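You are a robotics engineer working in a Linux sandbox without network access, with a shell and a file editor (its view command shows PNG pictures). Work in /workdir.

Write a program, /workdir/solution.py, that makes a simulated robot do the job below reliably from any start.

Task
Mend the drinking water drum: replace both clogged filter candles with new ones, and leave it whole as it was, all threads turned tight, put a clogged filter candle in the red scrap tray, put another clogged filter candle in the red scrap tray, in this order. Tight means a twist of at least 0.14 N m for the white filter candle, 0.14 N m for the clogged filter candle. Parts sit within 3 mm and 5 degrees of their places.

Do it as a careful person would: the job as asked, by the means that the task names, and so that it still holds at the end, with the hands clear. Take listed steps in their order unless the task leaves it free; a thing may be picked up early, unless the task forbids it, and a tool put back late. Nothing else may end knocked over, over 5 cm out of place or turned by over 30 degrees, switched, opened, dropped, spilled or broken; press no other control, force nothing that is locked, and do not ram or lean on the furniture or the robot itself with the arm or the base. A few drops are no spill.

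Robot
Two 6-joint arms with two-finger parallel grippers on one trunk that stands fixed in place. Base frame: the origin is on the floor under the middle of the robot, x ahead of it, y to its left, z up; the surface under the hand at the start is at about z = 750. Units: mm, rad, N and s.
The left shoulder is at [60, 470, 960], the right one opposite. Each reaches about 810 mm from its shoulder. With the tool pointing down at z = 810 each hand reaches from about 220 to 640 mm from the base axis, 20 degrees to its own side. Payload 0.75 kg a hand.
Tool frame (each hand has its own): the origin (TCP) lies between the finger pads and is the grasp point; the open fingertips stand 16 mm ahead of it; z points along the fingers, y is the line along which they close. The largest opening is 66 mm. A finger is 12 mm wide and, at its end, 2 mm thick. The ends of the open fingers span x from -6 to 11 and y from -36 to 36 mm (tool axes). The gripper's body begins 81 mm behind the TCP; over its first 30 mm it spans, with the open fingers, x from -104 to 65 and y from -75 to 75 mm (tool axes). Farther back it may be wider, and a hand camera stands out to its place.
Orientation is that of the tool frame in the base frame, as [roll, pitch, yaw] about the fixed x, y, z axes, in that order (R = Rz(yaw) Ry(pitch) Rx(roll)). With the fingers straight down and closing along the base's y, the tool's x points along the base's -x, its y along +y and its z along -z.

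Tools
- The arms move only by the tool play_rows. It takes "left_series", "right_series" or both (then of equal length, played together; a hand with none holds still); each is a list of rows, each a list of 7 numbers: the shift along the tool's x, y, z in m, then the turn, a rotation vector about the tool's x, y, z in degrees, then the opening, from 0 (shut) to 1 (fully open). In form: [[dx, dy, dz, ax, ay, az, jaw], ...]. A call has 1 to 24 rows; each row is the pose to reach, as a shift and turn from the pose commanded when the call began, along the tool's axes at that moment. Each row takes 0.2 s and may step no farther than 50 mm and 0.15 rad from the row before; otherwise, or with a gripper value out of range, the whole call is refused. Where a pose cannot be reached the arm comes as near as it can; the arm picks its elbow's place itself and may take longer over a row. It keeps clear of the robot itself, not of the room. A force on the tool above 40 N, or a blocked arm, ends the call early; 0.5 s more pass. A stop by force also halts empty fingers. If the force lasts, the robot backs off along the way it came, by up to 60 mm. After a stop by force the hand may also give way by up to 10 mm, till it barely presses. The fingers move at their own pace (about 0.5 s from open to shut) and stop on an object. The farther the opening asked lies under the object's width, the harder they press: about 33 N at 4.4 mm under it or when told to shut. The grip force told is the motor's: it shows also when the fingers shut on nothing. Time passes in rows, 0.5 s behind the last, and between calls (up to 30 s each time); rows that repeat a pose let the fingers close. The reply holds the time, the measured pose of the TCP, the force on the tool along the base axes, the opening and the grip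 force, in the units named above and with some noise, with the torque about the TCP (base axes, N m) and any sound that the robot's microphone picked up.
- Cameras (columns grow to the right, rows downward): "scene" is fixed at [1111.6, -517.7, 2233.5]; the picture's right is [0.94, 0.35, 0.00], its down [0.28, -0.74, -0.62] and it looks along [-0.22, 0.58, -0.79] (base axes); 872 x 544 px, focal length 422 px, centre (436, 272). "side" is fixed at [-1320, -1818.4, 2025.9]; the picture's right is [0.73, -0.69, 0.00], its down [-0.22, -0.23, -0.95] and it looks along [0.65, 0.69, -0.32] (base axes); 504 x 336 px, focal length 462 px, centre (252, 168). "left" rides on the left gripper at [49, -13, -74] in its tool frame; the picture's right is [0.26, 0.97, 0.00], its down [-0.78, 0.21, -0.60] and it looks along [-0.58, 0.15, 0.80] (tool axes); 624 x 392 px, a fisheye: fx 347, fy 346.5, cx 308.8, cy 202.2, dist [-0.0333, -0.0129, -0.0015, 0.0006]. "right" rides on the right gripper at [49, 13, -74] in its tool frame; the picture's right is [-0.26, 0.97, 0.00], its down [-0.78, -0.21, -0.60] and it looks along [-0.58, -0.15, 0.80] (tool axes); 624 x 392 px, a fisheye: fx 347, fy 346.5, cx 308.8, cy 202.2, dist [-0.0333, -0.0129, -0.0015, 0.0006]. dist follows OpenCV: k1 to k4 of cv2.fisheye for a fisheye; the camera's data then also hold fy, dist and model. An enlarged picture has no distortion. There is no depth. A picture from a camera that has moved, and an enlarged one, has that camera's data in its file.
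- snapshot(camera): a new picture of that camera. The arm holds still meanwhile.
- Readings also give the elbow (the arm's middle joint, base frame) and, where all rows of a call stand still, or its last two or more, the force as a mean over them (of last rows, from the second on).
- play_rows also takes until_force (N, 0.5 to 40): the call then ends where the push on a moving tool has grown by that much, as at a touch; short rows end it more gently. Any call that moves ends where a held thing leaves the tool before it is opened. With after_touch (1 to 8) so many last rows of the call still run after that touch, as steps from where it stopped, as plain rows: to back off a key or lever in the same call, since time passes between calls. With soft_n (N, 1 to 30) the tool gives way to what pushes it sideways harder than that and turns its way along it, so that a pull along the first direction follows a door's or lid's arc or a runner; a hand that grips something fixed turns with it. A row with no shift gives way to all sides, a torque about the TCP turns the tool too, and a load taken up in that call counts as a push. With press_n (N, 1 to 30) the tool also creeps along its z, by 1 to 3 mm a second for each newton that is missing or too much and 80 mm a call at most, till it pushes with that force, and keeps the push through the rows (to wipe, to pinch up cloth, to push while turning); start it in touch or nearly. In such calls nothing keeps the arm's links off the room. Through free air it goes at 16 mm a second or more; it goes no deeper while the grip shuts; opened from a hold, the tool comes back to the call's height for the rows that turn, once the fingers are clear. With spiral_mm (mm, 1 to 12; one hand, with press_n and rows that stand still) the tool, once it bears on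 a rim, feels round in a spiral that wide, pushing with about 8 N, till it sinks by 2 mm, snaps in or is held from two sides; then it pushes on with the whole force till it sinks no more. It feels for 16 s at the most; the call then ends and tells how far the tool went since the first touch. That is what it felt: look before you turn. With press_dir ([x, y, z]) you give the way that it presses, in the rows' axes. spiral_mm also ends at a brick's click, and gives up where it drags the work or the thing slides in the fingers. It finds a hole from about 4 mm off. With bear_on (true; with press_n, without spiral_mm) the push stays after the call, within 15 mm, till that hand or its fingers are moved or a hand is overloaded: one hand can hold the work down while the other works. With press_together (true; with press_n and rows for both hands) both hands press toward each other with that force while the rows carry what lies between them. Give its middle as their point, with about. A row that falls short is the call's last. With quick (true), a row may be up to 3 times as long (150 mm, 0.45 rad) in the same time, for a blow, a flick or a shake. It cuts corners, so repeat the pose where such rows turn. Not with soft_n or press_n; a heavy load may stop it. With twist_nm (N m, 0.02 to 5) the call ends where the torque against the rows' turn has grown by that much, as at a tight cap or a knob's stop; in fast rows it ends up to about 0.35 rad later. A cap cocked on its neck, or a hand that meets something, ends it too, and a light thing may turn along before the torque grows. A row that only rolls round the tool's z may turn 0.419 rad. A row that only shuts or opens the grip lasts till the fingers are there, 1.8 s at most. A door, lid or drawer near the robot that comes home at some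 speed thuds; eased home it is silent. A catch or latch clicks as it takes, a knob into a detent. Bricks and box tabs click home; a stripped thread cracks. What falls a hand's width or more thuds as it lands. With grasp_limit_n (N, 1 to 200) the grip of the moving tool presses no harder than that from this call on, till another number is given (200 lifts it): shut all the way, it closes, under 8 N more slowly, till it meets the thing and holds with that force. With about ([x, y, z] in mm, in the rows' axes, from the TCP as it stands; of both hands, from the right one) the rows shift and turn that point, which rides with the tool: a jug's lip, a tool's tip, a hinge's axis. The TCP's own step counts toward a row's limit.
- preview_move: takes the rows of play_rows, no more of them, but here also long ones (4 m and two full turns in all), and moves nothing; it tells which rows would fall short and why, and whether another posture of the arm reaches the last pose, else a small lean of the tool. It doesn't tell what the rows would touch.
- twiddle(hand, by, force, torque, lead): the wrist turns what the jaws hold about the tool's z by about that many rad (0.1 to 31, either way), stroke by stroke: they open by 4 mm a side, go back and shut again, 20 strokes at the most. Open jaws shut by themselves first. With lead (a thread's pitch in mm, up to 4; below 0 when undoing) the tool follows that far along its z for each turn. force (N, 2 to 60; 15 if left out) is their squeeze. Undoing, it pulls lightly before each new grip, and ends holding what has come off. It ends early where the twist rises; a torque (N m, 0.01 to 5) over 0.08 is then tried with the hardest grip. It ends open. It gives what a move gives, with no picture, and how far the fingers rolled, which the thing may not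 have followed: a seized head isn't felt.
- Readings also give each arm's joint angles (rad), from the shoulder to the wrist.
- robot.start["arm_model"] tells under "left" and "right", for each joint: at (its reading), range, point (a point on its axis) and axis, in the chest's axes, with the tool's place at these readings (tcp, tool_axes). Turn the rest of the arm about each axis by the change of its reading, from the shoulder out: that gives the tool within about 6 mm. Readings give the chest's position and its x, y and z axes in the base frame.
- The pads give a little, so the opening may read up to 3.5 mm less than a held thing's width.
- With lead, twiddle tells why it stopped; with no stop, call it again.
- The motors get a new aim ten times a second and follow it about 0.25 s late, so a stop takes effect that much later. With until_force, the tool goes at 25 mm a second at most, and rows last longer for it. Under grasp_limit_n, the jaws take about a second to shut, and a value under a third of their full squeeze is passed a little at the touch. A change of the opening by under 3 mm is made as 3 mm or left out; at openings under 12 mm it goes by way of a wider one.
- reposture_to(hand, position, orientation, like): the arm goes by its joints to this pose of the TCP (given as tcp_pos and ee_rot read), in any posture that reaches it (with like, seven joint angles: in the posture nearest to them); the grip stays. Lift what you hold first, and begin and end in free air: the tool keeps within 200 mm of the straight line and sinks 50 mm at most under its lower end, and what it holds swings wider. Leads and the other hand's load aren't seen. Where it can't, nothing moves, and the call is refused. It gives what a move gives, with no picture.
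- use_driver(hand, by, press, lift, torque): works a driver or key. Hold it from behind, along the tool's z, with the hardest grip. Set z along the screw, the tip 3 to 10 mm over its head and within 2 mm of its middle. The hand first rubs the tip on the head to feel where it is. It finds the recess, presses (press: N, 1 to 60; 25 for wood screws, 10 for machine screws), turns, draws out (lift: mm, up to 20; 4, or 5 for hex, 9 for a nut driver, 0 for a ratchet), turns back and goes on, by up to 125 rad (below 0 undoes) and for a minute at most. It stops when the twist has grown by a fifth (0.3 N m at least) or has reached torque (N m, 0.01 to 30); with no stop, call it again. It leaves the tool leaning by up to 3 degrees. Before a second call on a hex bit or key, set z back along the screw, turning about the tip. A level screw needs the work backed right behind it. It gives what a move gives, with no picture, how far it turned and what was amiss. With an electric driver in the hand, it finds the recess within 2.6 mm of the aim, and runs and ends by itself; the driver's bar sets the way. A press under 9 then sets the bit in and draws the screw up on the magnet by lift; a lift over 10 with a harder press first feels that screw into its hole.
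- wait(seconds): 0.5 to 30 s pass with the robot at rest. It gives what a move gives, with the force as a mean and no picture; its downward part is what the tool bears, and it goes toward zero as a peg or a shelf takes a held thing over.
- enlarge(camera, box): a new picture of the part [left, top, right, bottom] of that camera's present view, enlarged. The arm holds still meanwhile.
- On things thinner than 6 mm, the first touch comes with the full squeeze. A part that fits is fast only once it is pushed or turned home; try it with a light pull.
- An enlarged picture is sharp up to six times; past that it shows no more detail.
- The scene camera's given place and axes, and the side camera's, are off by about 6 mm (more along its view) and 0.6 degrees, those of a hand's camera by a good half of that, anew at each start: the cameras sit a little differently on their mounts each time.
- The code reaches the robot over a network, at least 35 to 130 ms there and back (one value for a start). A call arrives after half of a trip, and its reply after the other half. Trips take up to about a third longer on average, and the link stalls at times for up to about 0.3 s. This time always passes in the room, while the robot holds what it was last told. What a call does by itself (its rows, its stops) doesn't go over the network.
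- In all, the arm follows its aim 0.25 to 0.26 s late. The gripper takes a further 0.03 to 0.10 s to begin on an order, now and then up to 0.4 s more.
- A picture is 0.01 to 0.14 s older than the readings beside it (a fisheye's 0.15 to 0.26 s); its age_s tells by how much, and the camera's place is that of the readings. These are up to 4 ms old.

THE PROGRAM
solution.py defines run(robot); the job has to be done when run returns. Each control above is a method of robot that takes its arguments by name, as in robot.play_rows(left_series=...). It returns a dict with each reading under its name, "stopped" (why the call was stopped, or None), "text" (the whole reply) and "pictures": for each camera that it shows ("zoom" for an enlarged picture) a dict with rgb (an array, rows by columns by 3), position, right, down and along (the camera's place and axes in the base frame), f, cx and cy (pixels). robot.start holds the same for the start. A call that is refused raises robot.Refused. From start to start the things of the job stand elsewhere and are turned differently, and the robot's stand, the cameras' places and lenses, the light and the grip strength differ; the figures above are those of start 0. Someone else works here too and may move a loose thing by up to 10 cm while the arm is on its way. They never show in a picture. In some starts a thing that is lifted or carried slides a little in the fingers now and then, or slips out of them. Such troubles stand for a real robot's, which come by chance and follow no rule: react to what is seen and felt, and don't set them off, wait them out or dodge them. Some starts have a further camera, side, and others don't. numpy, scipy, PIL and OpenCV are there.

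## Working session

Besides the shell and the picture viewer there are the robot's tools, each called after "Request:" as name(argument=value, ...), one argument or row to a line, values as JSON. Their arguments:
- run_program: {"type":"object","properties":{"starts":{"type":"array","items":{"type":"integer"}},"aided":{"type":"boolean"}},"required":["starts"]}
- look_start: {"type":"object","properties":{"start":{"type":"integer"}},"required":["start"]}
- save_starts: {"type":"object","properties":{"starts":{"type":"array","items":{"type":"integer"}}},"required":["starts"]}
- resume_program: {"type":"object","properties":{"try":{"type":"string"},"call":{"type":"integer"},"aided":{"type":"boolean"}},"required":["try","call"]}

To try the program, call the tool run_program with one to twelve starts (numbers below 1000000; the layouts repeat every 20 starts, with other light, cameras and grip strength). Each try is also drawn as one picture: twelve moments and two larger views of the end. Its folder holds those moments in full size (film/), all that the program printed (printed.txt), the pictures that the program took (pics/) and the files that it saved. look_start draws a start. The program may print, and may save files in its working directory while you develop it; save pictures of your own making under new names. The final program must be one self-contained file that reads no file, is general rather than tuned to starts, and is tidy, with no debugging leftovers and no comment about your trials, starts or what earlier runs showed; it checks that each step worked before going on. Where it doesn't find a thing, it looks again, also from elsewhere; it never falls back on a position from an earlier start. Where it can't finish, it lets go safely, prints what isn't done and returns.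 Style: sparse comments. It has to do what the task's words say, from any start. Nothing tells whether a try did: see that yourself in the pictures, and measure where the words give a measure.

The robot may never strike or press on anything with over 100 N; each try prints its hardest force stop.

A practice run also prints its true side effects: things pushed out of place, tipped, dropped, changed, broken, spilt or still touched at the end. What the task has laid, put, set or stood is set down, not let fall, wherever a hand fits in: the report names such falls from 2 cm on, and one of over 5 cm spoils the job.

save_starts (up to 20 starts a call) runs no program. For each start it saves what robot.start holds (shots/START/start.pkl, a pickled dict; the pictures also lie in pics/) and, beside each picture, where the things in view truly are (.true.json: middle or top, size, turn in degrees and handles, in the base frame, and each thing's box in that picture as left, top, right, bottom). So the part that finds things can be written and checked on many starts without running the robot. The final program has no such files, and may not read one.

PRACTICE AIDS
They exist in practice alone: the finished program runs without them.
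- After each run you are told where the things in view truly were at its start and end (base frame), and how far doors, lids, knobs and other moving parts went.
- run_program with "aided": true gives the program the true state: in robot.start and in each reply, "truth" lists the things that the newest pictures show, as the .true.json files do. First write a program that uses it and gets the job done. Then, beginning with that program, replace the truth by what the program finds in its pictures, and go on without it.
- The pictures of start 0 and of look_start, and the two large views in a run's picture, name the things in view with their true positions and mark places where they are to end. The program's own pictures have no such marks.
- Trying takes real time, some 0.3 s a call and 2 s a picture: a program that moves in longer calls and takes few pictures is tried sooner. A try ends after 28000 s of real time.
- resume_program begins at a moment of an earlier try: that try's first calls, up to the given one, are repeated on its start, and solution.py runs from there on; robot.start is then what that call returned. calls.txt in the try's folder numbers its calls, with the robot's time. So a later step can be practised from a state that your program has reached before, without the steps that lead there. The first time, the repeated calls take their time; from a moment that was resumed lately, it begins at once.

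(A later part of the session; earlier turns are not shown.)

```bash
cd /workdir && cat src/survey.py src/room.py
```

```text
def calibrate(arms, fits):
    """Finds the arms' errors and the places of standing things that agree best with the pictures.

    Returns how badly each fit agrees with them.
    """
    things = list(dict.fromkeys(fit.thing for fit in fits))
    views = list(dict.fromkeys(fit.view for fit in fits))
    standing, weights = loose(100, 0.1, 0.7, 20), []
    for fit in fits:
        lever = np.eye(6)
        lever[:3, 3:] = np.cross(np.eye(3), apply(fit.T, fit.thing.MIDDLE) - fit.view.eye).T
        noise = lever @ loose(1.2, 0.2)
        values, vectors = np.linalg.eigh(fit.information @ np.linalg.inv(np.eye(6) + noise @ noise.T @ fit.information))
        weights.append(np.sqrt(np.maximum(values, 0))[:, None] * vectors.T)
    seen = [inv(fit.view.T) @ fit.T @ pose(fit.thing.MIDDLE) for fit in fits]

    def unpack(x):
        places = {t: nudged(t.resting(), standing @ d) for t, d in zip(things, x[30:].reshape(-1, 6))}
        return dict(zip(arms, x[:30].reshape(2, 15) * Arm.ERROR)), places

    def misfits(x):
        errors, places = unpack(x)
        back = {view: view.T @ inv(view.arm.camera(view.joints, errors[view.arm])) for view in views}
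        return np.array([w @ gap(f.view.T @ T, back[f.view] @ places[f.thing] @ pose(f.thing.MIDDLE))
                         for f, T, w in zip(fits, seen, weights)])

    x = np.r_[np.ravel([arm.error / Arm.ERROR for arm in arms]), np.zeros(6 * len(things))]
    for tolerance in (1e4, 300, 100, 30, 15):
        r = misfits(x)
        J = np.array([(misfits(x + 1e-3 * e) - r).ravel() * 1e3 for e in np.eye(len(x))])
        trust = np.repeat(1 / (1 + np.sum(r ** 2, axis=1) / tolerance), 6)
        x = x - np.linalg.solve(J * trust @ J.T + np.eye(len(x)), J * trust @ r.ravel() + x)
    r = np.sum(misfits(x) ** 2, axis=1)
    errors, places = unpack(x)
    for arm in arms:
        arm.correct(errors[arm])
    for thing in things:
        thing.T = places[thing]
    return r


class Bench(Room):
    """The things of the job, and the ways to find them and keep them in sight."""

    HELD = loose(3, 2.5)

    def __init__(self, robot):
        super().__init__(robot)
        self.new, self.clogged = ([Candle(new), Candle(new)] for new in (True, False))
        self.lid = Lid(pose((self.left.chain.shoulder[0] + 400, 250, BOARD + 150)))
        self.tray = Tray(pose((self.right.chain.shoulder[0] + 400, -250, BOARD)))
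        self.drum = Drum(np.eye(4), self.clogged)
        self.things = [self.lid, self.tray, self.drum, *self.new]
        self.board, self.calibrated = np.eye(4), False

    def track(self, view, thing, spread=None):
        """Brings a thing's pose up to date with a view; tells whether it was seen."""
        arm = self.holder(thing)
        if spread is None:
            spread = self.HELD if arm else thing.SPREAD
        fit = view.track(thing, thing.T if arm else thing.resting(), spread)
        # A fit that only bears out the known place needs less support.
        support, shift = (0.32, 2) if arm else (0.37, 6)
        fit.sure |= fit.support > support + 0.03 * max(norm(apply(fit.T, thing.MIDDLE) - thing.middle) - shift, 0)
        if arm and not fit.sure:
            axis = arm.hold[:3, 2]
            slides = itertools.product(range(-45, 64, 9), range(-18, 19, 9), rad(range(-135, 136, 9)))
            holds = [pose(R=rot(swing * Y)) @ shifted(arm.hold, along * axis + across * np.cross(Y, axis))
                     for along, across, swing in slides]
            fit = view.find(thing, [arm.T @ hold for hold in holds], 0) or fit
        if fit.sure:
            thing.T = fit.T
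            if arm:
                arm.hold = inv(arm.T) @ fit.T
        return fit.sure

    def see(self, arm, *things, spread=None):
        view = arm.look()
        for thing in things:
            if not self.track(view, thing, spread):
                thing.lost = not self.holder(thing)
                raise Trouble(f'the {thing.name} was not seen at its place')

    def look_at(self, arm, thing, distance, aside=(0, 0, 0), swing=0.0):
        point, options = thing.middle + aside, []
        for lean, turn, roll in itertools.product((0.15, 0.4, 0.65, 0.9), (0, -0.5, 0.5), (0, -1, 1)):
            T = arm.aim(point, distance, downward(arm.azimuth(point) + swing + turn, lean, roll))
            if arm.solve(T) is not None:
                options.append((lean + 0.3 * abs(turn) + 0.2 * abs(roll) + 4 * arm.hidden(thing, T), [T]))
        self.go(arm, self.choose(arm, options, least=30)[0])
        return arm.look()

    def seek(self, thing, view=None, distance=330):
        """Searches a view for a thing, then looks for it from more and more places, with either empty hand."""
        spots = [((0, 0, 0), 0), ((0, 0, 0), 0.9)] + [(200 * heading(a), 0) for a in rad([90, -90, 0, 180])]
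        arms = sorted((arm for arm in self.arms if not arm.held), key=lambda arm: norm(thing.p - arm.chain.shoulder))
        fit = view and view.find(thing, thing.guesses(view))
        for arm, (aside, swing) in itertools.product(arms, spots):
            if fit:
                break
            with contextlib.suppress(OutOfReach):
                view = self.look_at(arm, thing, distance + 70 * any(aside), aside, swing)
                fit = view.find(thing, thing.guesses(view))
        if not fit:
            raise Trouble(f'the {thing.name} cannot be found')
        thing.T, thing.lost = fit.T, False
        if self.calibrated:
            self.track(fit.view, thing)
        return fit

    def viewpoints(self, arm, point, count=6):
        """Postures that look at a point and differ as much as they can."""
        postures = []
        for _ in range(4000):
            distance, lean, azimuth, roll = self.dice.uniform((230, 0, -np.pi, -np.pi), (330, 0.8, np.pi, np.pi))
            T = arm.aim(point, distance, downward(azimuth, lean, roll))
            q = arm.solve(T, 0.15)
            if q is not None and q[4] > 0.4 and abs(q[3]) < 1.6 and arm.chain.stretch(T) > 15:
                postures += [q] * int(self.gaps(arm, [q]).min() > 60)
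            if len(postures) >= 80:
                break
        chosen = postures[:1]
        while len(chosen) < min(count, len(postures)):
            chosen.append(max(postures, key=lambda q: min(norm((q - c) * [2, 2, 2, 1, 1.5, 0.6]) for c in chosen)))
        return sorted(chosen, key=lambda q: q[5])

    def lay_out(self):
        """Places the board by its candle holder, with the leaflet that stands on it."""
        self.new.sort(key=lambda candle: candle.p[1])
        a, b = (candle.middle for candle in self.new)
        self.board = pose((*(a + b)[:2] / 2, BOARD), rot((bearing(b - a) - np.pi / 2) * Z))
        self.furniture = [Block(self.board, (-35, -80, 0), (35, 80, 16)),
                          Block(self.board @ pose((314, 0, 0), rot(rad(30) * Y)), (0, 74, -200), (200, 494, 305))]
        self.drum.T = pose((*self.lid.p[:2], BOARD), self.board[:3, :3] @ rot(np.pi / 2 * Z))

    def survey(self):
        """Finds the things, and learns the arms' errors from views of them."""
        for thing in self.things:
            thing.lost = True
        fits = [self.seek(self.lid, distance=400), self.seek(self.tray, distance=400)]
        for candle in self.new:
            candle.T = Candle.at(self.tray.middle - 100 * X, 0, 0)
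            fits.append(self.seek(candle, fits[-1].view, 400))
        for candle in self.new:
            candle.T = Candle.at((*candle.middle[:2], BOARD + 71), 0, 0)
        self.lay_out()
        views = list(dict.fromkeys(fit.view for fit in fits))
        for arm, near, far, point in ((self.right, self.tray, self.lid, self.tray.middle - 40 * X),
                                      (self.left, self.lid, self.tray, self.lid.middle)):
            self.park(self.other(arm))
            shots = []
            for q in self.viewpoints(arm, point):
                self.go(arm, q)
                shots.append((arm.look(), near))
            with contextlib.suppress(OutOfReach):
                shots.append((self.look_at(arm, far, 400), far))
            views += [view for view, _ in shots]
            for view, thing in shots:
                fit = view.find(thing, [shifted(thing.resting(), h * Z) for h in (-15, 0, 15)], 80)
                fits += [fit] if fit else []
        for _ in range(2):
            calibrate(self.arms, fits)
            for view in views:
                view.T = view.arm.camera(view.joints, view.arm.error)
            fits = [view.match(t, t.T, loose(3, 0.7)) for view in views for t in (self.lid, self.tray, *self.new)]
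            fits = [fit for fit in fits if fit.sure]
        agreeing = [fit for fit, misfit in zip(fits, calibrate(self.arms, fits)) if misfit < 30]
        for arm in self.arms:
            if len({fit.view for fit in agreeing if fit.view.arm is arm}) < 6:
                raise Trouble(f'the views of the {arm.side} hand do not agree')
        self.lay_out()
        self.calibrated = True


class Room:
    """What the arms have to keep clear of, and ways that do so."""

    PARKED = np.array([0.3, -0.45, 1.4, 0, 1.5, 0])
    # How a candle sits that has slid from the pads into the hollow of the fingers.
    SUNK = pose((7, 0, -70), rot(-0.63 * Y))

    def __init__(self, robot):
        self.robot = robot
        self.arms = self.left, self.right = Arm(self, 'left'), Arm(self, 'right')
        self.fixtures = [Block(np.eye(4), (-300, -700, 0), (200, 700, 835))]
        self.fixtures += [Block(pose(arm.chain.shoulder), (-100, -70, -200), (70, 70, 40)) for arm in self.arms]
        self.furniture = [Block(np.eye(4), (200, -900, 0), (1500, 900, 1000))]
        self.things = []
        self.dice, self.failures = np.random.default_rng(0), 0

    def holder(self, thing):
        return next((arm for arm in self.arms if arm.held is thing), None)

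    def other(self, arm):
        return self.right if arm is self.left else self.left

    def placed(self):
        """The loose things, the held ones at their present places."""
        for arm in self.arms:
            if arm.held:
                arm.held.T = arm.T @ arm.hold
        return list(self.things)

    def check_loads(self):
        for arm in self.arms:
            if arm.held and arm.width < 17:
                thing, arm.held = arm.held, None
                thing.T, thing.lost, thing.fallen = arm.T @ arm.hold, True, True
                thing.T[2, 3] += BOARD + 25 - thing.middle[2]
                raise Trouble(f'the {thing.name} slipped out of the {arm.side} hand')
        arm = self.right
        if arm.held and arm.width < Candle.GRIP - 5 and not arm.sunk:
            arm.hold, arm.sunk = self.SUNK, True
            raise Trouble(f'the {arm.held.name} has slid deep between the fingers')

    def distances(self, points, skip=()):
        things = [t for t in self.fixtures + self.furniture + self.things if t not in skip and not self.holder(t)]
        return np.min([t.distance(apply(inv(t.T), points)) for t in things], axis=0)

    def gaps(self, arm, postures, skip=()):
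        """How far each of an arm's balls is from anything, in each of these postures."""
        centres, radii = zip(*map(arm.balls, postures))
        points = np.vstack(centres)
        d = np.minimum(points[:, 2] - BOARD, self.distances(points, skip))
        other = self.other(arm)
        if other not in skip:
            apart = other.distance(points, other.q, other.held not in skip)
            if apart.min() < 90:
                # The robot stops where the readings, right or wrong, bring its hands together.
                read = np.vstack([arm.balls(q - arm.offset)[0] for q in postures]) - arm.error[12:]
                apart = np.minimum(apart, other.distance(read + other.error[12:], other.raw, False) - 5)
            d = np.minimum(d, apart)
        return d.reshape(len(postures), -1) - radii

    def rate(self, arm, poses, skip=(), least=-3):
        """The cost of going straight through these poses, and the posture to begin with."""
        stretch, first = min(arm.chain.stretch(T) for T in poses), arm.solve(poses[0])
        path = [first if stretch >= 6 else None]
        for T in poses[1:]:
            if path[-1] is not None:
                path += arm.line(T, 60, path[-1]) or [None]
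        if path[-1] is None:
            return np.inf, None
        bend = min(q[4] for q in path)
        limit = min(abs(q - arm.offset - arm.chain.limits).min() for q in path)
        gaps = self.gaps(arm, path, skip).min(0)
        if bend < 0.2 or limit < 0.05 or gaps.min() < least:
            return np.inf, None
        cost = 2 * np.sum(np.maximum(1 - gaps / 25, 0) ** 2) + 3 * max(1 - stretch / 40, 0) ** 2
        cost += 3 * max(1 - bend / 0.7, 0) ** 2 + max(1 - limit / 0.3, 0) + 2 * max(-3 - gaps.min(), 0)
        return cost + 0.25 * abs(first[3]) + 0.05 * norm(first - arm.q), first

    def whim(self):
        """A random cost, so that a step that has failed is tried another way."""
        return self.dice.random() * min(self.failures, 4)

    def choose(self, arm, options, skip=(), least=-3):
        """The best of some (cost, poses): the first posture and the poses."""
        found, other = [], self.other(arm)
        if not other.held:
            self.park(other)
        for cost, poses in sorted(((cost + self.whim(), poses) for cost, poses in options), key=lambda o: o[0]):
            if len(found) >= 80 or any(cost >= total for total, _, _ in found):
                break
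            extra, q = self.rate(arm, poses, skip, least)
            if q is not None:
                found.append((cost + extra, q, poses))
        if not found:
            raise OutOfReach(f'the {arm.side} hand has no room or reach')
        return min(found, key=lambda f: f[0])[1:]

    def go(self, arm, q):
        """Takes an arm to a posture, by way of raised ones where something is in between."""
        def slack(route):
            """The clearance beyond what is wanted, which is less close to the two ends."""
            legs = zip([start] + route, route)
            path = np.vstack([np.linspace(a, b, int(abs(b - a).max() / 0.06) + 2) for a, b in legs])
            tcp, gaps = np.array([arm.chain.fk(v)[:3, 3] for v in path]), self.gaps(arm, path).min(1)
            wanted = np.minimum(*(gaps[k] - 3 + 0.3 * norm(tcp - tcp[k], axis=1) for k in (0, -1)))
            return np.min(gaps - np.minimum(wanted, 30))

        def raised(q, by):
            q = np.clip(q - [0, by, 0, 0, 0, 0], *(arm.chain.limits + arm.offset + [[0.1], [-0.1]]))
            wrist = arm.chain.frames(q)[1][:3, 3] - arm.chain.shoulder
            return [q] if wrist @ heading(q[0] * arm.chain.sign[0]) > 80 else []

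        def drawn(q, by):
            return (arm.line(backed(arm.chain.fk(q), by * 250), 200, q) or [])[-1:]

        start, routes = arm.q, [[q]]
        for by in (0.12, 0.25, 0.45):
            firsts, lasts = ([[], raised(v, by), drawn(v, by)] for v in (start, q))
            middles = [[], raised((start + q) / 2, by)]
            routes += [a + b + c + [q] for a, b, c in itertools.product(firsts, middles, lasts) if a or b or c]
        route = next((r for r in sorted(routes, key=len) if slack(r) >= 0), None) or max(routes, key=slack)
        if slack(route) < -15:
            raise Trouble(f'the {arm.side} hand has no free way')
        for posture in route:
            if abs(posture - arm.q).max() > 0.008:
                arm.sweep(posture)

    def park(self, arm):
        if abs(arm.q - self.PARKED).max() > 0.15:
            self.go(arm, self.PARKED)
```

```bash
cd /workdir && cp -r src old/src_ctx13a && cp solution.py old/solution_ctx13a.py && tail -5 solution.py
```

```text
        if not job.attempt(*step):
            job.let_go()
            print('Not done:', '; '.join(name for name, *_ in steps[k:]))
            return
    print('Done.')
```

Request:
run_program(
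  starts=[136,137,138,139,140,141,142,143,144,145,146,147],
)

```text
start 136: the program ran to its end; ended at 1182 s after 690 calls; force stops 0; side effects: none; picture: runs/032_start136/film.png
truly, at the start (base frame, mm): drum lid middle [530.0, 300.0, 930.0], turned -90.0 degrees; white filter candle middle [435.0, -145.0, 826.0], turned -90.0 degrees; white filter candle middle [435.0, -235.0, 826.0], turned -90.0 degrees; scrap top [573.0, -185.0, 763.0], turned -90.0 degrees; filter drum middle [530.0, 300.0, 838.0], turned -90.0 degrees; red scrap tray middle [573.0, -185.0, 786.0], turned -90.0 degrees; filter board middle [665.0, 100.0, 762.0], turned -90.0 degrees
truly, at the end (base frame, mm): drum lid middle [517.0, 300.0, 930.0], turned -86.0 degrees; white filter candle middle [513.0, 350.0, 849.0], turned 94.0 degrees; white filter candle middle [519.0, 250.0, 849.0], turned 72.0 degrees; clogged filter candle middle [580.0, -138.0, 787.0], turned -87.0 degrees; clogged filter candle middle [585.0, -228.0, 787.0], turned 85.0 degrees; scrap top [575.0, -184.0, 763.0], turned -90.0 degrees
Done.

start 137: the program ran to its end; ended at 1068 s after 658 calls; force stops 0; side effects: none; picture: runs/032_start137/film.png
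truly, at the start (base frame, mm): drum lid middle [430.0, 250.0, 930.0], turned -90.0 degrees; white filter candle middle [335.0, -195.0, 826.0], turned -90.0 degrees; white filter candle middle [335.0, -285.0, 826.0], turned -90.0 degrees; scrap top [473.0, -235.0, 763.0], turned -90.0 degrees; filter drum middle [430.0, 250.0, 838.0], turned -90.0 degrees; red scrap tray middle [473.0, -235.0, 786.0], turned -90.0 degrees; filter board middle [565.0, 50.0, 762.0], turned -90.0 degrees
truly, at the end (base frame, mm): drum lid middle [429.0, 262.0, 930.0], turned -85.0 degrees; white filter candle middle [428.0, 212.0, 849.0], turned 2.0 degrees; clogged filter candle middle [474.0, -191.0, 787.0], turned 99.0 degrees; clogged filter candle middle [475.0, -273.0, 787.0], turned -98.0 degrees; scrap top [475.0, -233.0, 763.0], turned -90.0 degrees
Done.

start 138: the program ran to its end; ended at 1169 s after 716 calls; force stops 0; side effects: none; picture: runs/032_start138/film.png
truly, at the start (base frame, mm): drum lid middle [530.0, 250.0, 930.0], turned -90.0 degrees; white filter candle middle [435.0, -195.0, 826.0], turned -90.0 degrees; white filter candle middle [435.0, -285.0, 826.0], turned -90.0 degrees; scrap top [573.0, -235.0, 763.0], turned -90.0 degrees
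truly, at the end (base frame, mm): drum lid middle [531.0, 266.0, 930.0], turned -89.0 degrees; white filter candle middle [531.0, 318.0, 849.0], turned 115.0 degrees; white filter candle middle [531.0, 218.0, 849.0], turned 59.0 degrees; clogged filter candle middle [577.0, -282.0, 787.0], turned 86.0 degrees; clogged filter candle middle [573.0, -194.0, 787.0], turned 92.0 degrees; scrap top [575.0, -235.0, 763.0], turned -90.0 degrees
Done.

start 139: the program ran to its end; ended at 1063 s after 617 calls; force stops 0; side effects: none; picture: runs/032_start139/film.png
truly, at the start (base frame, mm): drum lid middle [530.0, 350.0, 930.0], turned -90.0 degrees; white filter candle middle [435.0, -95.0, 826.0], turned -90.0 degrees; white filter candle middle [435.0, -185.0, 826.0], turned -90.0 degrees; scrap top [573.0, -135.0, 763.0], turned -90.0 degrees; filter drum middle [530.0, 350.0, 838.0], turned -90.0 degrees; red scrap tray middle [573.0, -135.0, 786.0], turned -90.0 degrees
truly, at the end (base frame, mm): drum lid middle [531.0, 346.0, 930.0], turned -90.0 degrees; white filter candle middle [530.0, 396.0, 849.0], turned 100.0 degrees; white filter candle middle [529.0, 296.0, 849.0], turned 71.0 degrees; clogged filter candle middle [589.0, -199.0, 788.0], turned -127.0 degrees; clogged filter candle middle [585.0, -111.0, 787.0], turned -110.0 degrees; scrap top [578.0, -153.0, 763.0], turned -88.0 degrees
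Done.

start 140: the program ran to its end; ended at 1160 s after 659 calls; force stops 0; side effects: none; picture: runs/032_start140/film.png
truly, at the start (base frame, mm): drum lid middle [430.0, 250.0, 930.0], turned -90.0 degrees; white filter candle middle [335.0, -195.0, 826.0], turned -90.0 degrees; white filter candle middle [335.0, -285.0, 826.0], turned -90.0 degrees; scrap top [473.0, -235.0, 763.0], turned -90.0 degrees; red scrap tray middle [473.0, -235.0, 786.0], turned -90.0 degrees; filter drum middle [430.0, 250.0, 838.0], turned -90.0 degrees; filter board middle [565.0, 50.0, 762.0], turned -90.0 degrees
truly, at the end (base frame, mm): drum lid middle [423.0, 260.0, 930.0], turned -87.0 degrees; white filter candle middle [424.0, 309.0, 849.0], turned 137.0 degrees; clogged filter candle middle [473.0, -195.0, 787.0], turned 99.0 degrees; clogged filter candle middle [477.0, -274.0, 787.0], turned -81.0 degrees; scrap top [476.0, -231.0, 763.0], turned -90.0 degrees
Done.

start 141: the program ran to its end; ended at 1256 s after 767 calls; force stops 0; side effects: none; picture: runs/032_start141/film.png
truly, at the start (base frame, mm): drum lid middle [430.0, 150.0, 930.0], turned -90.0 degrees; white filter candle middle [335.0, -295.0, 826.0], turned -90.0 degrees; white filter candle middle [335.0, -385.0, 826.0], turned -90.0 degrees; scrap top [473.0, -335.0, 763.0], turned -90.0 degrees; red scrap tray middle [473.0, -335.0, 786.0], turned -90.0 degrees; filter board middle [565.0, -50.0, 762.0], turned -90.0 degrees
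truly, at the end (base frame, mm): drum lid middle [430.0, 140.0, 930.0], turned -90.0 degrees; white filter candle middle [430.0, 191.0, 849.0], turned 59.0 degrees; white filter candle middle [427.0, 91.0, 849.0], turned 9.0 degrees; clogged filter candle middle [473.0, -287.0, 787.0], turned 101.0 degrees; clogged filter candle middle [474.0, -374.0, 787.0], turned -99.0 degrees; scrap top [474.0, -334.0, 763.0], turned -90.0 degrees
Done.

start 142: the program ran to its end; ended at 1114 s after 671 calls; force stops 0; side effects: none; picture: runs/032_start142/film.png
truly, at the start (base frame, mm): drum lid middle [530.0, 250.0, 930.0], turned -90.0 degrees; white filter candle middle [435.0, -195.0, 826.0], turned -90.0 degrees; white filter candle middle [435.0, -285.0, 826.0], turned -90.0 degrees; scrap top [573.0, -235.0, 763.0], turned -90.0 degrees; red scrap tray middle [573.0, -235.0, 786.0], turned -90.0 degrees
truly, at the end (base frame, mm): drum lid middle [515.0, 246.0, 930.0], turned -90.0 degrees; white filter candle middle [517.0, 298.0, 849.0], turned 86.0 degrees; white filter candle middle [512.0, 198.0, 849.0], turned 33.0 degrees; clogged filter candle middle [573.0, -189.0, 787.0], turned 98.0 degrees; clogged filter candle middle [583.0, -284.0, 787.0], turned 85.0 degrees; scrap top [574.0, -234.0, 763.0], turned -90.0 degrees
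Done.

start 143: the program ran to its end; ended at 1175 s after 675 calls; force stops 0; side effects: none; picture: runs/032_start143/film.png
truly, at the start (base frame, mm): drum lid middle [430.0, 150.0, 930.0], turned -90.0 degrees; white filter candle middle [335.0, -295.0, 826.0], turned -90.0 degrees; white filter candle middle [335.0, -385.0, 826.0], turned -90.0 degrees; scrap top [473.0, -335.0, 763.0], turned -90.0 degrees; filter drum middle [430.0, 150.0, 838.0], turned -90.0 degrees; red scrap tray middle [473.0, -335.0, 786.0], turned -90.0 degrees; filter board middle [565.0, -50.0, 762.0], turned -90.0 degrees
truly, at the end (base frame, mm): drum lid middle [423.0, 163.0, 930.0], turned -87.0 degrees; white filter candle middle [420.0, 213.0, 849.0], turned 125.0 degrees; white filter candle middle [422.0, 113.0, 849.0], turned 24.0 degrees; clogged filter candle middle [474.0, -289.0, 787.0], turned -94.0 degrees; clogged filter candle middle [481.0, -372.0, 787.0], turned 81.0 degrees; scrap top [474.0, -334.0, 763.0], turned -90.0 degrees
Done.

start 144: the program ran to its end; ended at 1058 s after 640 calls; force stops 0; side effects: none; picture: runs/032_start144/film.png
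truly, at the start (base frame, mm): drum lid middle [430.0, 250.0, 930.0], turned -90.0 degrees; white filter candle middle [335.0, -195.0, 826.0], turned -90.0 degrees; white filter candle middle [335.0, -285.0, 826.0], turned -90.0 degrees; scrap top [473.0, -235.0, 763.0], turned -90.0 degrees; filter drum middle [430.0, 250.0, 838.0], turned -90.0 degrees; red scrap tray middle [473.0, -235.0, 786.0], turned -90.0 degrees; filter board middle [565.0, 50.0, 762.0], turned -90.0 degrees
truly, at the end (base frame, mm): drum lid middle [430.0, 260.0, 930.0], turned -89.0 degrees; white filter candle middle [431.0, 308.0, 849.0], turned 134.0 degrees; white filter candle middle [428.0, 208.0, 849.0], turned 10.0 degrees; clogged filter candle middle [474.0, -196.0, 788.0], turned 99.0 degrees; clogged filter candle middle [478.0, -276.0, 787.0], turned 80.0 degrees; scrap top [476.0, -232.0, 763.0], turned -90.0 degrees
Done.

start 145: the program ran to its end; ended at 1148 s after 697 calls; force stops 0; side effects: none; picture: runs/032_start145/film.png
truly, at the start (base frame, mm): drum lid middle [480.0, 350.0, 930.0], turned -90.0 degrees; white filter candle middle [385.0, -95.0, 826.0], turned -90.0 degrees; white filter candle middle [385.0, -185.0, 826.0], turned -90.0 degrees; scrap top [523.0, -135.0, 763.0], turned -90.0 degrees; filter drum middle [480.0, 350.0, 838.0], turned -90.0 degrees; red scrap tray middle [523.0, -135.0, 786.0], turned -90.0 degrees
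truly, at the end (base frame, mm): drum lid middle [470.0, 353.0, 930.0], turned -86.0 degrees; white filter candle middle [465.0, 403.0, 849.0], turned 118.0 degrees; white filter candle middle [472.0, 303.0, 849.0], turned 28.0 degrees; clogged filter candle middle [528.0, -176.0, 787.0], turned -109.0 degrees; clogged filter candle middle [533.0, -94.0, 787.0], turned -110.0 degrees; scrap top [524.0, -134.0, 763.0], turned -90.0 degrees
Done.

start 146: the program ran to its end; ended at 1069 s after 636 calls; force stops 0; side effects: none; picture: runs/032_start146/film.png
truly, at the start (base frame, mm): drum lid middle [430.0, 200.0, 930.0], turned -90.0 degrees; white filter candle middle [335.0, -245.0, 826.0], turned -90.0 degrees; white filter candle middle [335.0, -335.0, 826.0], turned -90.0 degrees; scrap top [473.0, -285.0, 763.0], turned -90.0 degrees; red scrap tray middle [473.0, -285.0, 786.0], turned -90.0 degrees
truly, at the end (base frame, mm): drum lid middle [418.0, 193.0, 930.0], turned -90.0 degrees; white filter candle middle [416.0, 244.0, 849.0], turned 61.0 degrees; white filter candle middle [415.0, 144.0, 849.0], turned 13.0 degrees; clogged filter candle middle [473.0, -242.0, 787.0], turned -92.0 degrees; clogged filter candle middle [473.0, -323.0, 787.0], turned 82.0 degrees; scrap top [473.0, -285.0, 763.0], turned -90.0 degrees
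Done.

start 147: the program ran to its end; ended at 1345 s after 745 calls; force stops 1, the hardest at 40 N; side effects: none; picture: runs/032_start147/film.png
truly, at the start (base frame, mm): drum lid middle [430.0, 350.0, 930.0], turned -90.0 degrees; white filter candle middle [335.0, -95.0, 826.0], turned -90.0 degrees; white filter candle middle [335.0, -185.0, 826.0], turned -90.0 degrees; scrap top [473.0, -135.0, 763.0], turned -90.0 degrees; filter drum middle [430.0, 350.0, 838.0], turned -90.0 degrees; red scrap tray middle [473.0, -135.0, 786.0], turned -90.0 degrees; filter board middle [565.0, 150.0, 762.0], turned -90.0 degrees
truly, at the end (base frame, mm): drum lid middle [429.0, 354.0, 930.0], turned -86.0 degrees; white filter candle middle [428.0, 402.0, 849.0], turned -77.0 degrees; white filter candle middle [429.0, 302.0, 849.0], turned 23.0 degrees; clogged filter candle middle [476.0, -90.0, 787.0], turned -88.0 degrees; clogged filter candle middle [484.0, -181.0, 787.0], turned 86.0 degrees; scrap top [475.0, -134.0, 763.0], turned -90.0 degrees
Trouble: the new candle has slid deep between the fingers.
Trouble: the left hand has no proper grip.
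Trouble: the lid has moved.
Done.
```

View /workdir/runs/032_start147/film.png

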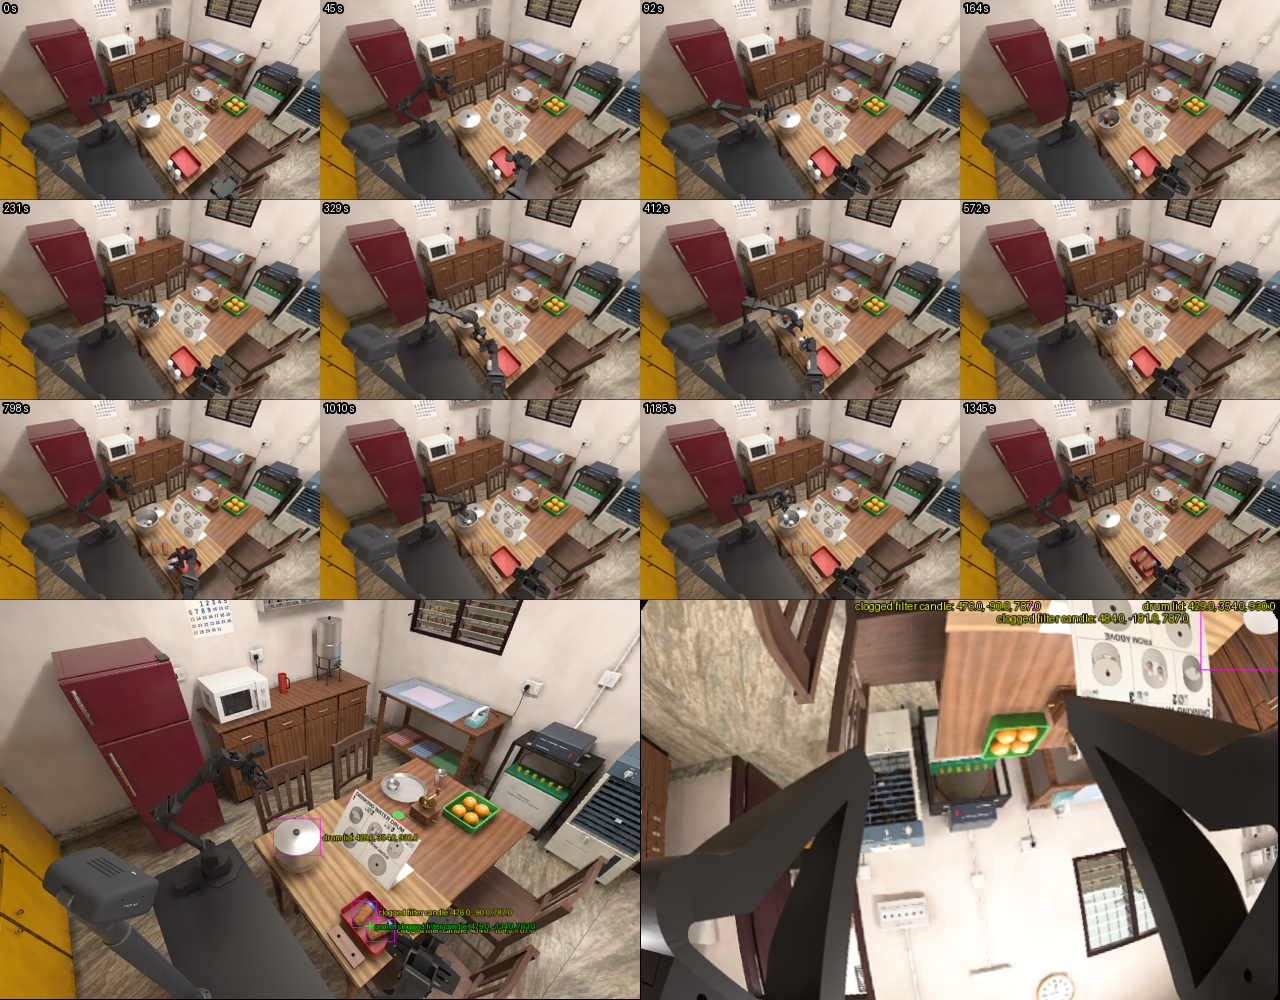

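View /workdir/runs/032_start139/film.png

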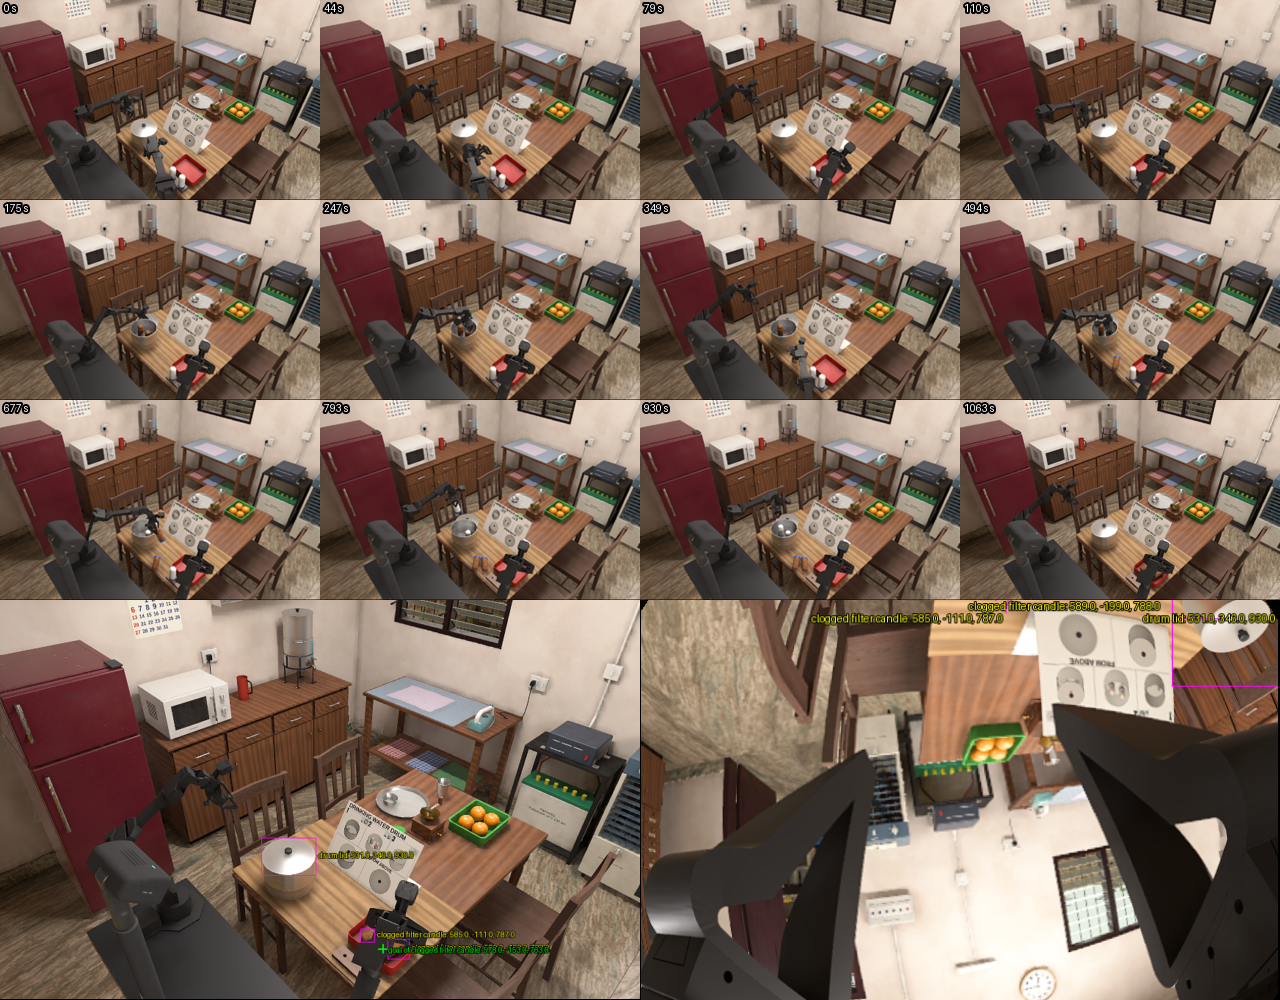

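```bash
cd /workdir && ls runs/032_start147 && ls runs/032_start147/pics | head -5 && ls runs/032_start147/pics | wc -l && head -c 1500 runs/032_start147/calls.txt && cat w/g.py
```

```text
calls.txt
film
film.png
pics
printed.txt
solution.py
000_left.json
000_left.png
000_right.json
000_right.png
000_scene.json
284
1 1.7 s reposture_to
2 4.5 s play_rows
3 5.5 s reposture_to
4 8.1 s play_rows
5 8.1 s snapshot
6 12.6 s play_rows
7 15.6 s play_rows
8 15.9 s snapshot
9 24.9 s play_rows
10 25.0 s snapshot
11 31.1 s play_rows
12 36.2 s play_rows
13 36.2 s snapshot
14 40.6 s play_rows
15 40.7 s snapshot
16 45.0 s play_rows
17 45.1 s snapshot
18 49.8 s play_rows
19 49.9 s snapshot
20 54.0 s play_rows
21 54.1 s snapshot
22 59.7 s play_rows
23 63.3 s play_rows
24 63.3 s snapshot
25 67.9 s play_rows
26 68.0 s snapshot
27 75.3 s play_rows
28 81.4 s play_rows
29 86.2 s play_rows
30 86.2 s snapshot
31 91.8 s play_rows
32 93.0 s play_rows
33 93.0 s snapshot
34 98.6 s play_rows
35 100.2 s play_rows
36 100.2 s snapshot
37 105.8 s play_rows
38 108.2 s play_rows
39 108.2 s snapshot
40 112.2 s play_rows
41 112.2 s snapshot
42 117.2 s play_rows
43 117.2 s snapshot
44 123.0 s play_rows
45 127.2 s play_rows
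46 127.3 s snapshot
47 153.4 s play_rows
48 153.4 s snapshot
49 155.0 s play_rows
50 155.1 s snapshot
51 156.2 s play_rows
52 156.2 s snapshot
53 157.9 s play_rows
54 159.1 s play_rows
55 160.5 s play_rows
56 160.6 s snapshot
57 163.7 s play_rows
58 163.8 s snapshot
59 167.1 s play_rows
60 168.1 s play_rows
61 169.1 s play_rows
62 170.9 s play_rows
63 171.9 s play_rows
64 173.1 s play_rows
65 175.3 s play_rows
66 175.3 s snapshot
67 181.3 s play_rows
68 183.9 s play_rows
69 184.2 s snapshot
70 190.0 s play_rows
71 195.6 s play_rows
72 198.8 s play_rows
73 198.9 s snapshot
74 200.5 s play_rows
75 201.5 s plimport sys
from lib import *
d='../runs/'+sys.argv[1]
s,LOG=pickle.load(open(d+"/log.pkl","rb"))[:2]
sc=float(sys.argv[3]); want=[int(a) for a in sys.argv[4:]]
T=[]
for e in LOG:
    if e['r'].get('pictures') and (not want or e['n'] in want):
        for c,p in e['r']['pictures'].items():
            im=p['rgb']; k=sc*624/im.shape[1]
            im=cv2.resize(im,None,fx=k,fy=k,interpolation=cv2.INTER_AREA if k<1 else cv2.INTER_CUBIC); cv2.putText(im,f"{e['n']}{c[0]}",(5,18),0,0.6,(0,255,0),2); T.append(im)
grid(T,int(sys.argv[2]),'o.png')
```

```bash
cd /workdir && cat > w/p.py <<'EOF'
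import sys, glob, os, cv2, numpy as np
def sheet(files, cols, k, labels=None):
    T=[]
    for i,f in enumerate(files):
        im=cv2.imread(f); im=cv2.resize(im,(int(624*k),int(392*k)),interpolation=cv2.INTER_AREA)
        cv2.putText(im,labels[i] if labels else os.path.basename(f)[:-4],(5,18),0,0.55,(0,255,0),2); T.append(im)
    while len(T)%cols: T.append(0*T[0])
    cv2.imwrite('/workdir/w/o.png',np.vstack([np.hstack(T[i:i+cols]) for i in range(0,len(T),cols)]))
if __name__=='__main__':
    fs=sorted(glob.glob(f'/workdir/runs/{sys.argv[1]}/pics/*.png'))
    fs=[f for f in fs if int(sys.argv[4])<=int(os.path.basename(f)[:3])<=int(sys.argv[5])]
    print(len(fs)); sheet(fs,int(sys.argv[2]),float(sys.argv[3]))
EOF
ls runs/032_start147/pics/*.png | xargs -n1 basename | tr '\n' ' '; grep -v "play_rows$\|snapshot$" runs/032_start147/calls.txt | head -20; cat runs/032_start147/printed.txt
```

```text
000_left.png 000_right.png 000_scene.png 000_side.png 006_left.png 010_right.png 013_right.png 018_right.png 020_right.png 023_right.png 025_right.png 028_right.png 032_right.png 035_right.png 041_left.png 045_left.png 049_left.png 053_left.png 056_left.png 058_left.png 062_left.png 065_left.png 067_left.png 069_left.png 073_left.png 076_left.png 085_left.png 089_left.png 094_left.png 097_left.png 107_left.png 119_left.png 122_left.png 134_left.png 146_left.png 159_left.png 170_left.png 172_left.png 177_left.png 180_right.png 182_right.png 190_right.png 194_right.png 202_right.png 208_right.png 210_right.png 218_right.png 219_right.png 225_right.png 229_left.png 231_left.png 240_left.png 243_left.png 246_left.png 250_left.png 258_left.png 261_left.png 263_left.png 272_left.png 284_left.png 296_left.png 308_left.png 332_left.png 353_left.png 354_left.png 357_left.png 359_left.png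 361_left.png 367_left.png 379_left.png 390_left.png 403_left.png 414_left.png 424_left.png 426_left.png 430_left.png 434_right.png 440_right.png 452_right.png 455_right.png 464_right.png 467_right.png 469_right.png 475_right.png 476_right.png 480_right.png 492_right.png 494_right.png 497_right.png 501_right.png 506_right.png 509_left.png 512_left.png 522_left.png 525_left.png 527_left.png 532_left.png 534_left.png 543_left.png 556_left.png 572_left.png 574_left.png 588_left.png 590_left.png 598_left.png 603_left.png 605_left.png 627_left.png 646_left.png 647_left.png 649_left.png 653_left.png 656_left.png 668_left.png 669_left.png 674_left.png 677_left.png 691_left.png 696_left.png 699_left.png 701_left.png 703_left.png 713_left.png 715_left.png 721_left.png 729_left.png 738_left.png 742_left.png 745_right.png 748_right.png 752_right.png 758_right.png 759_right.png 762_right.png 770_right.png 772_right.png 775_right.png 777_right.png 787_right.png 788_right.png 790_right.png 799_right.png 1 1.7 s reposture_to
3 5.5 s reposture_to
636 1170.6 s reposture_to
Trouble: the new candle has slid deep between the fingers.
Trouble: the left hand has no proper grip.
Trouble: the lid has moved.
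Done.
```

```bash
cd /workdir && python3 w/p.py 032_start147 5 0.5 640 745; sed -n '615,700p' runs/032_start147/calls.txt | tr '\n' ';'
```

```text
21
615 1136.6 s play_rows;616 1136.7 s snapshot;617 1137.1 s snapshot;618 1138.4 s play_rows;619 1144.3 s play_rows;620 1147.9 s play_rows;621 1150.2 s play_rows;622 1150.3 s snapshot;623 1151.8 s play_rows;624 1152.8 s play_rows;625 1152.9 s snapshot;626 1154.6 s play_rows;627 1155.8 s play_rows;628 1157.0 s play_rows;629 1158.2 s play_rows;630 1159.4 s play_rows;631 1160.7 s play_rows;632 1161.8 s play_rows;633 1162.8 s play_rows;634 1164.0 s play_rows;635 1166.2 s play_rows;636 1170.6 s reposture_to;637 1174.0 s play_rows;638 1175.8 s play_rows;639 1175.9 s snapshot;640 1185.4 s play_rows;641 1188.7 s play_rows;642 1190.3 s play_rows;643 1190.4 s snapshot;644 1195.9 s play_rows;645 1199.7 s play_rows;646 1199.8 s snapshot;647 1210.5 s play_rows;648 1210.6 s snapshot;649 1212.1 s play_rows;650 1212.2 s snapshot;651 1214.0 s play_rows;652 1215.1 s play_rows;653 1216.1 s play_rows;654 1217.1 s play_rows;655 1218.0 s play_rows;656 1219.0 s play_rows;657 1220.4 s play_rows;658 1223.8 s play_rows;659 1224.8 s play_rows;660 1224.9 s snapshot;661 1228.1 s play_rows;662 1228.1 s snapshot;663 1229.7 s play_rows;664 1230.7 s play_rows;665 1231.7 s play_rows;666 1232.7 s play_rows;667 1234.5 s play_rows;668 1234.5 s snapshot;669 1235.6 s play_rows;670 1236.6 s play_rows;671 1237.6 s play_rows;672 1238.6 s play_rows;673 1239.6 s play_rows;674 1240.6 s play_rows;675 1242.4 s play_rows;676 1242.5 s snapshot;677 1243.8 s play_rows;678 1244.8 s play_rows;679 1246.0 s play_rows;680 1247.0 s play_rows;681 1248.0 s play_rows;682 1249.0 s play_rows;683 1250.8 s play_rows;684 1250.9 s snapshot;685 1252.3 s play_rows;686 1253.5 s play_rows;687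 1255.7 s play_rows;688 1255.7 s snapshot;689 1259.0 s play_rows;690 1264.0 s play_rows;691 1264.1 s snapshot;692 1267.1 s play_rows;693 1270.0 s play_rows;694 1270.1 s snapshot;695 1271.6 s play_rows;696 1272.7 s play_rows;697 1273.7 s play_rows;698 1273.8 s snapshot;699 1275.8 s play_rows;700 1276.8 s play_rows;
```

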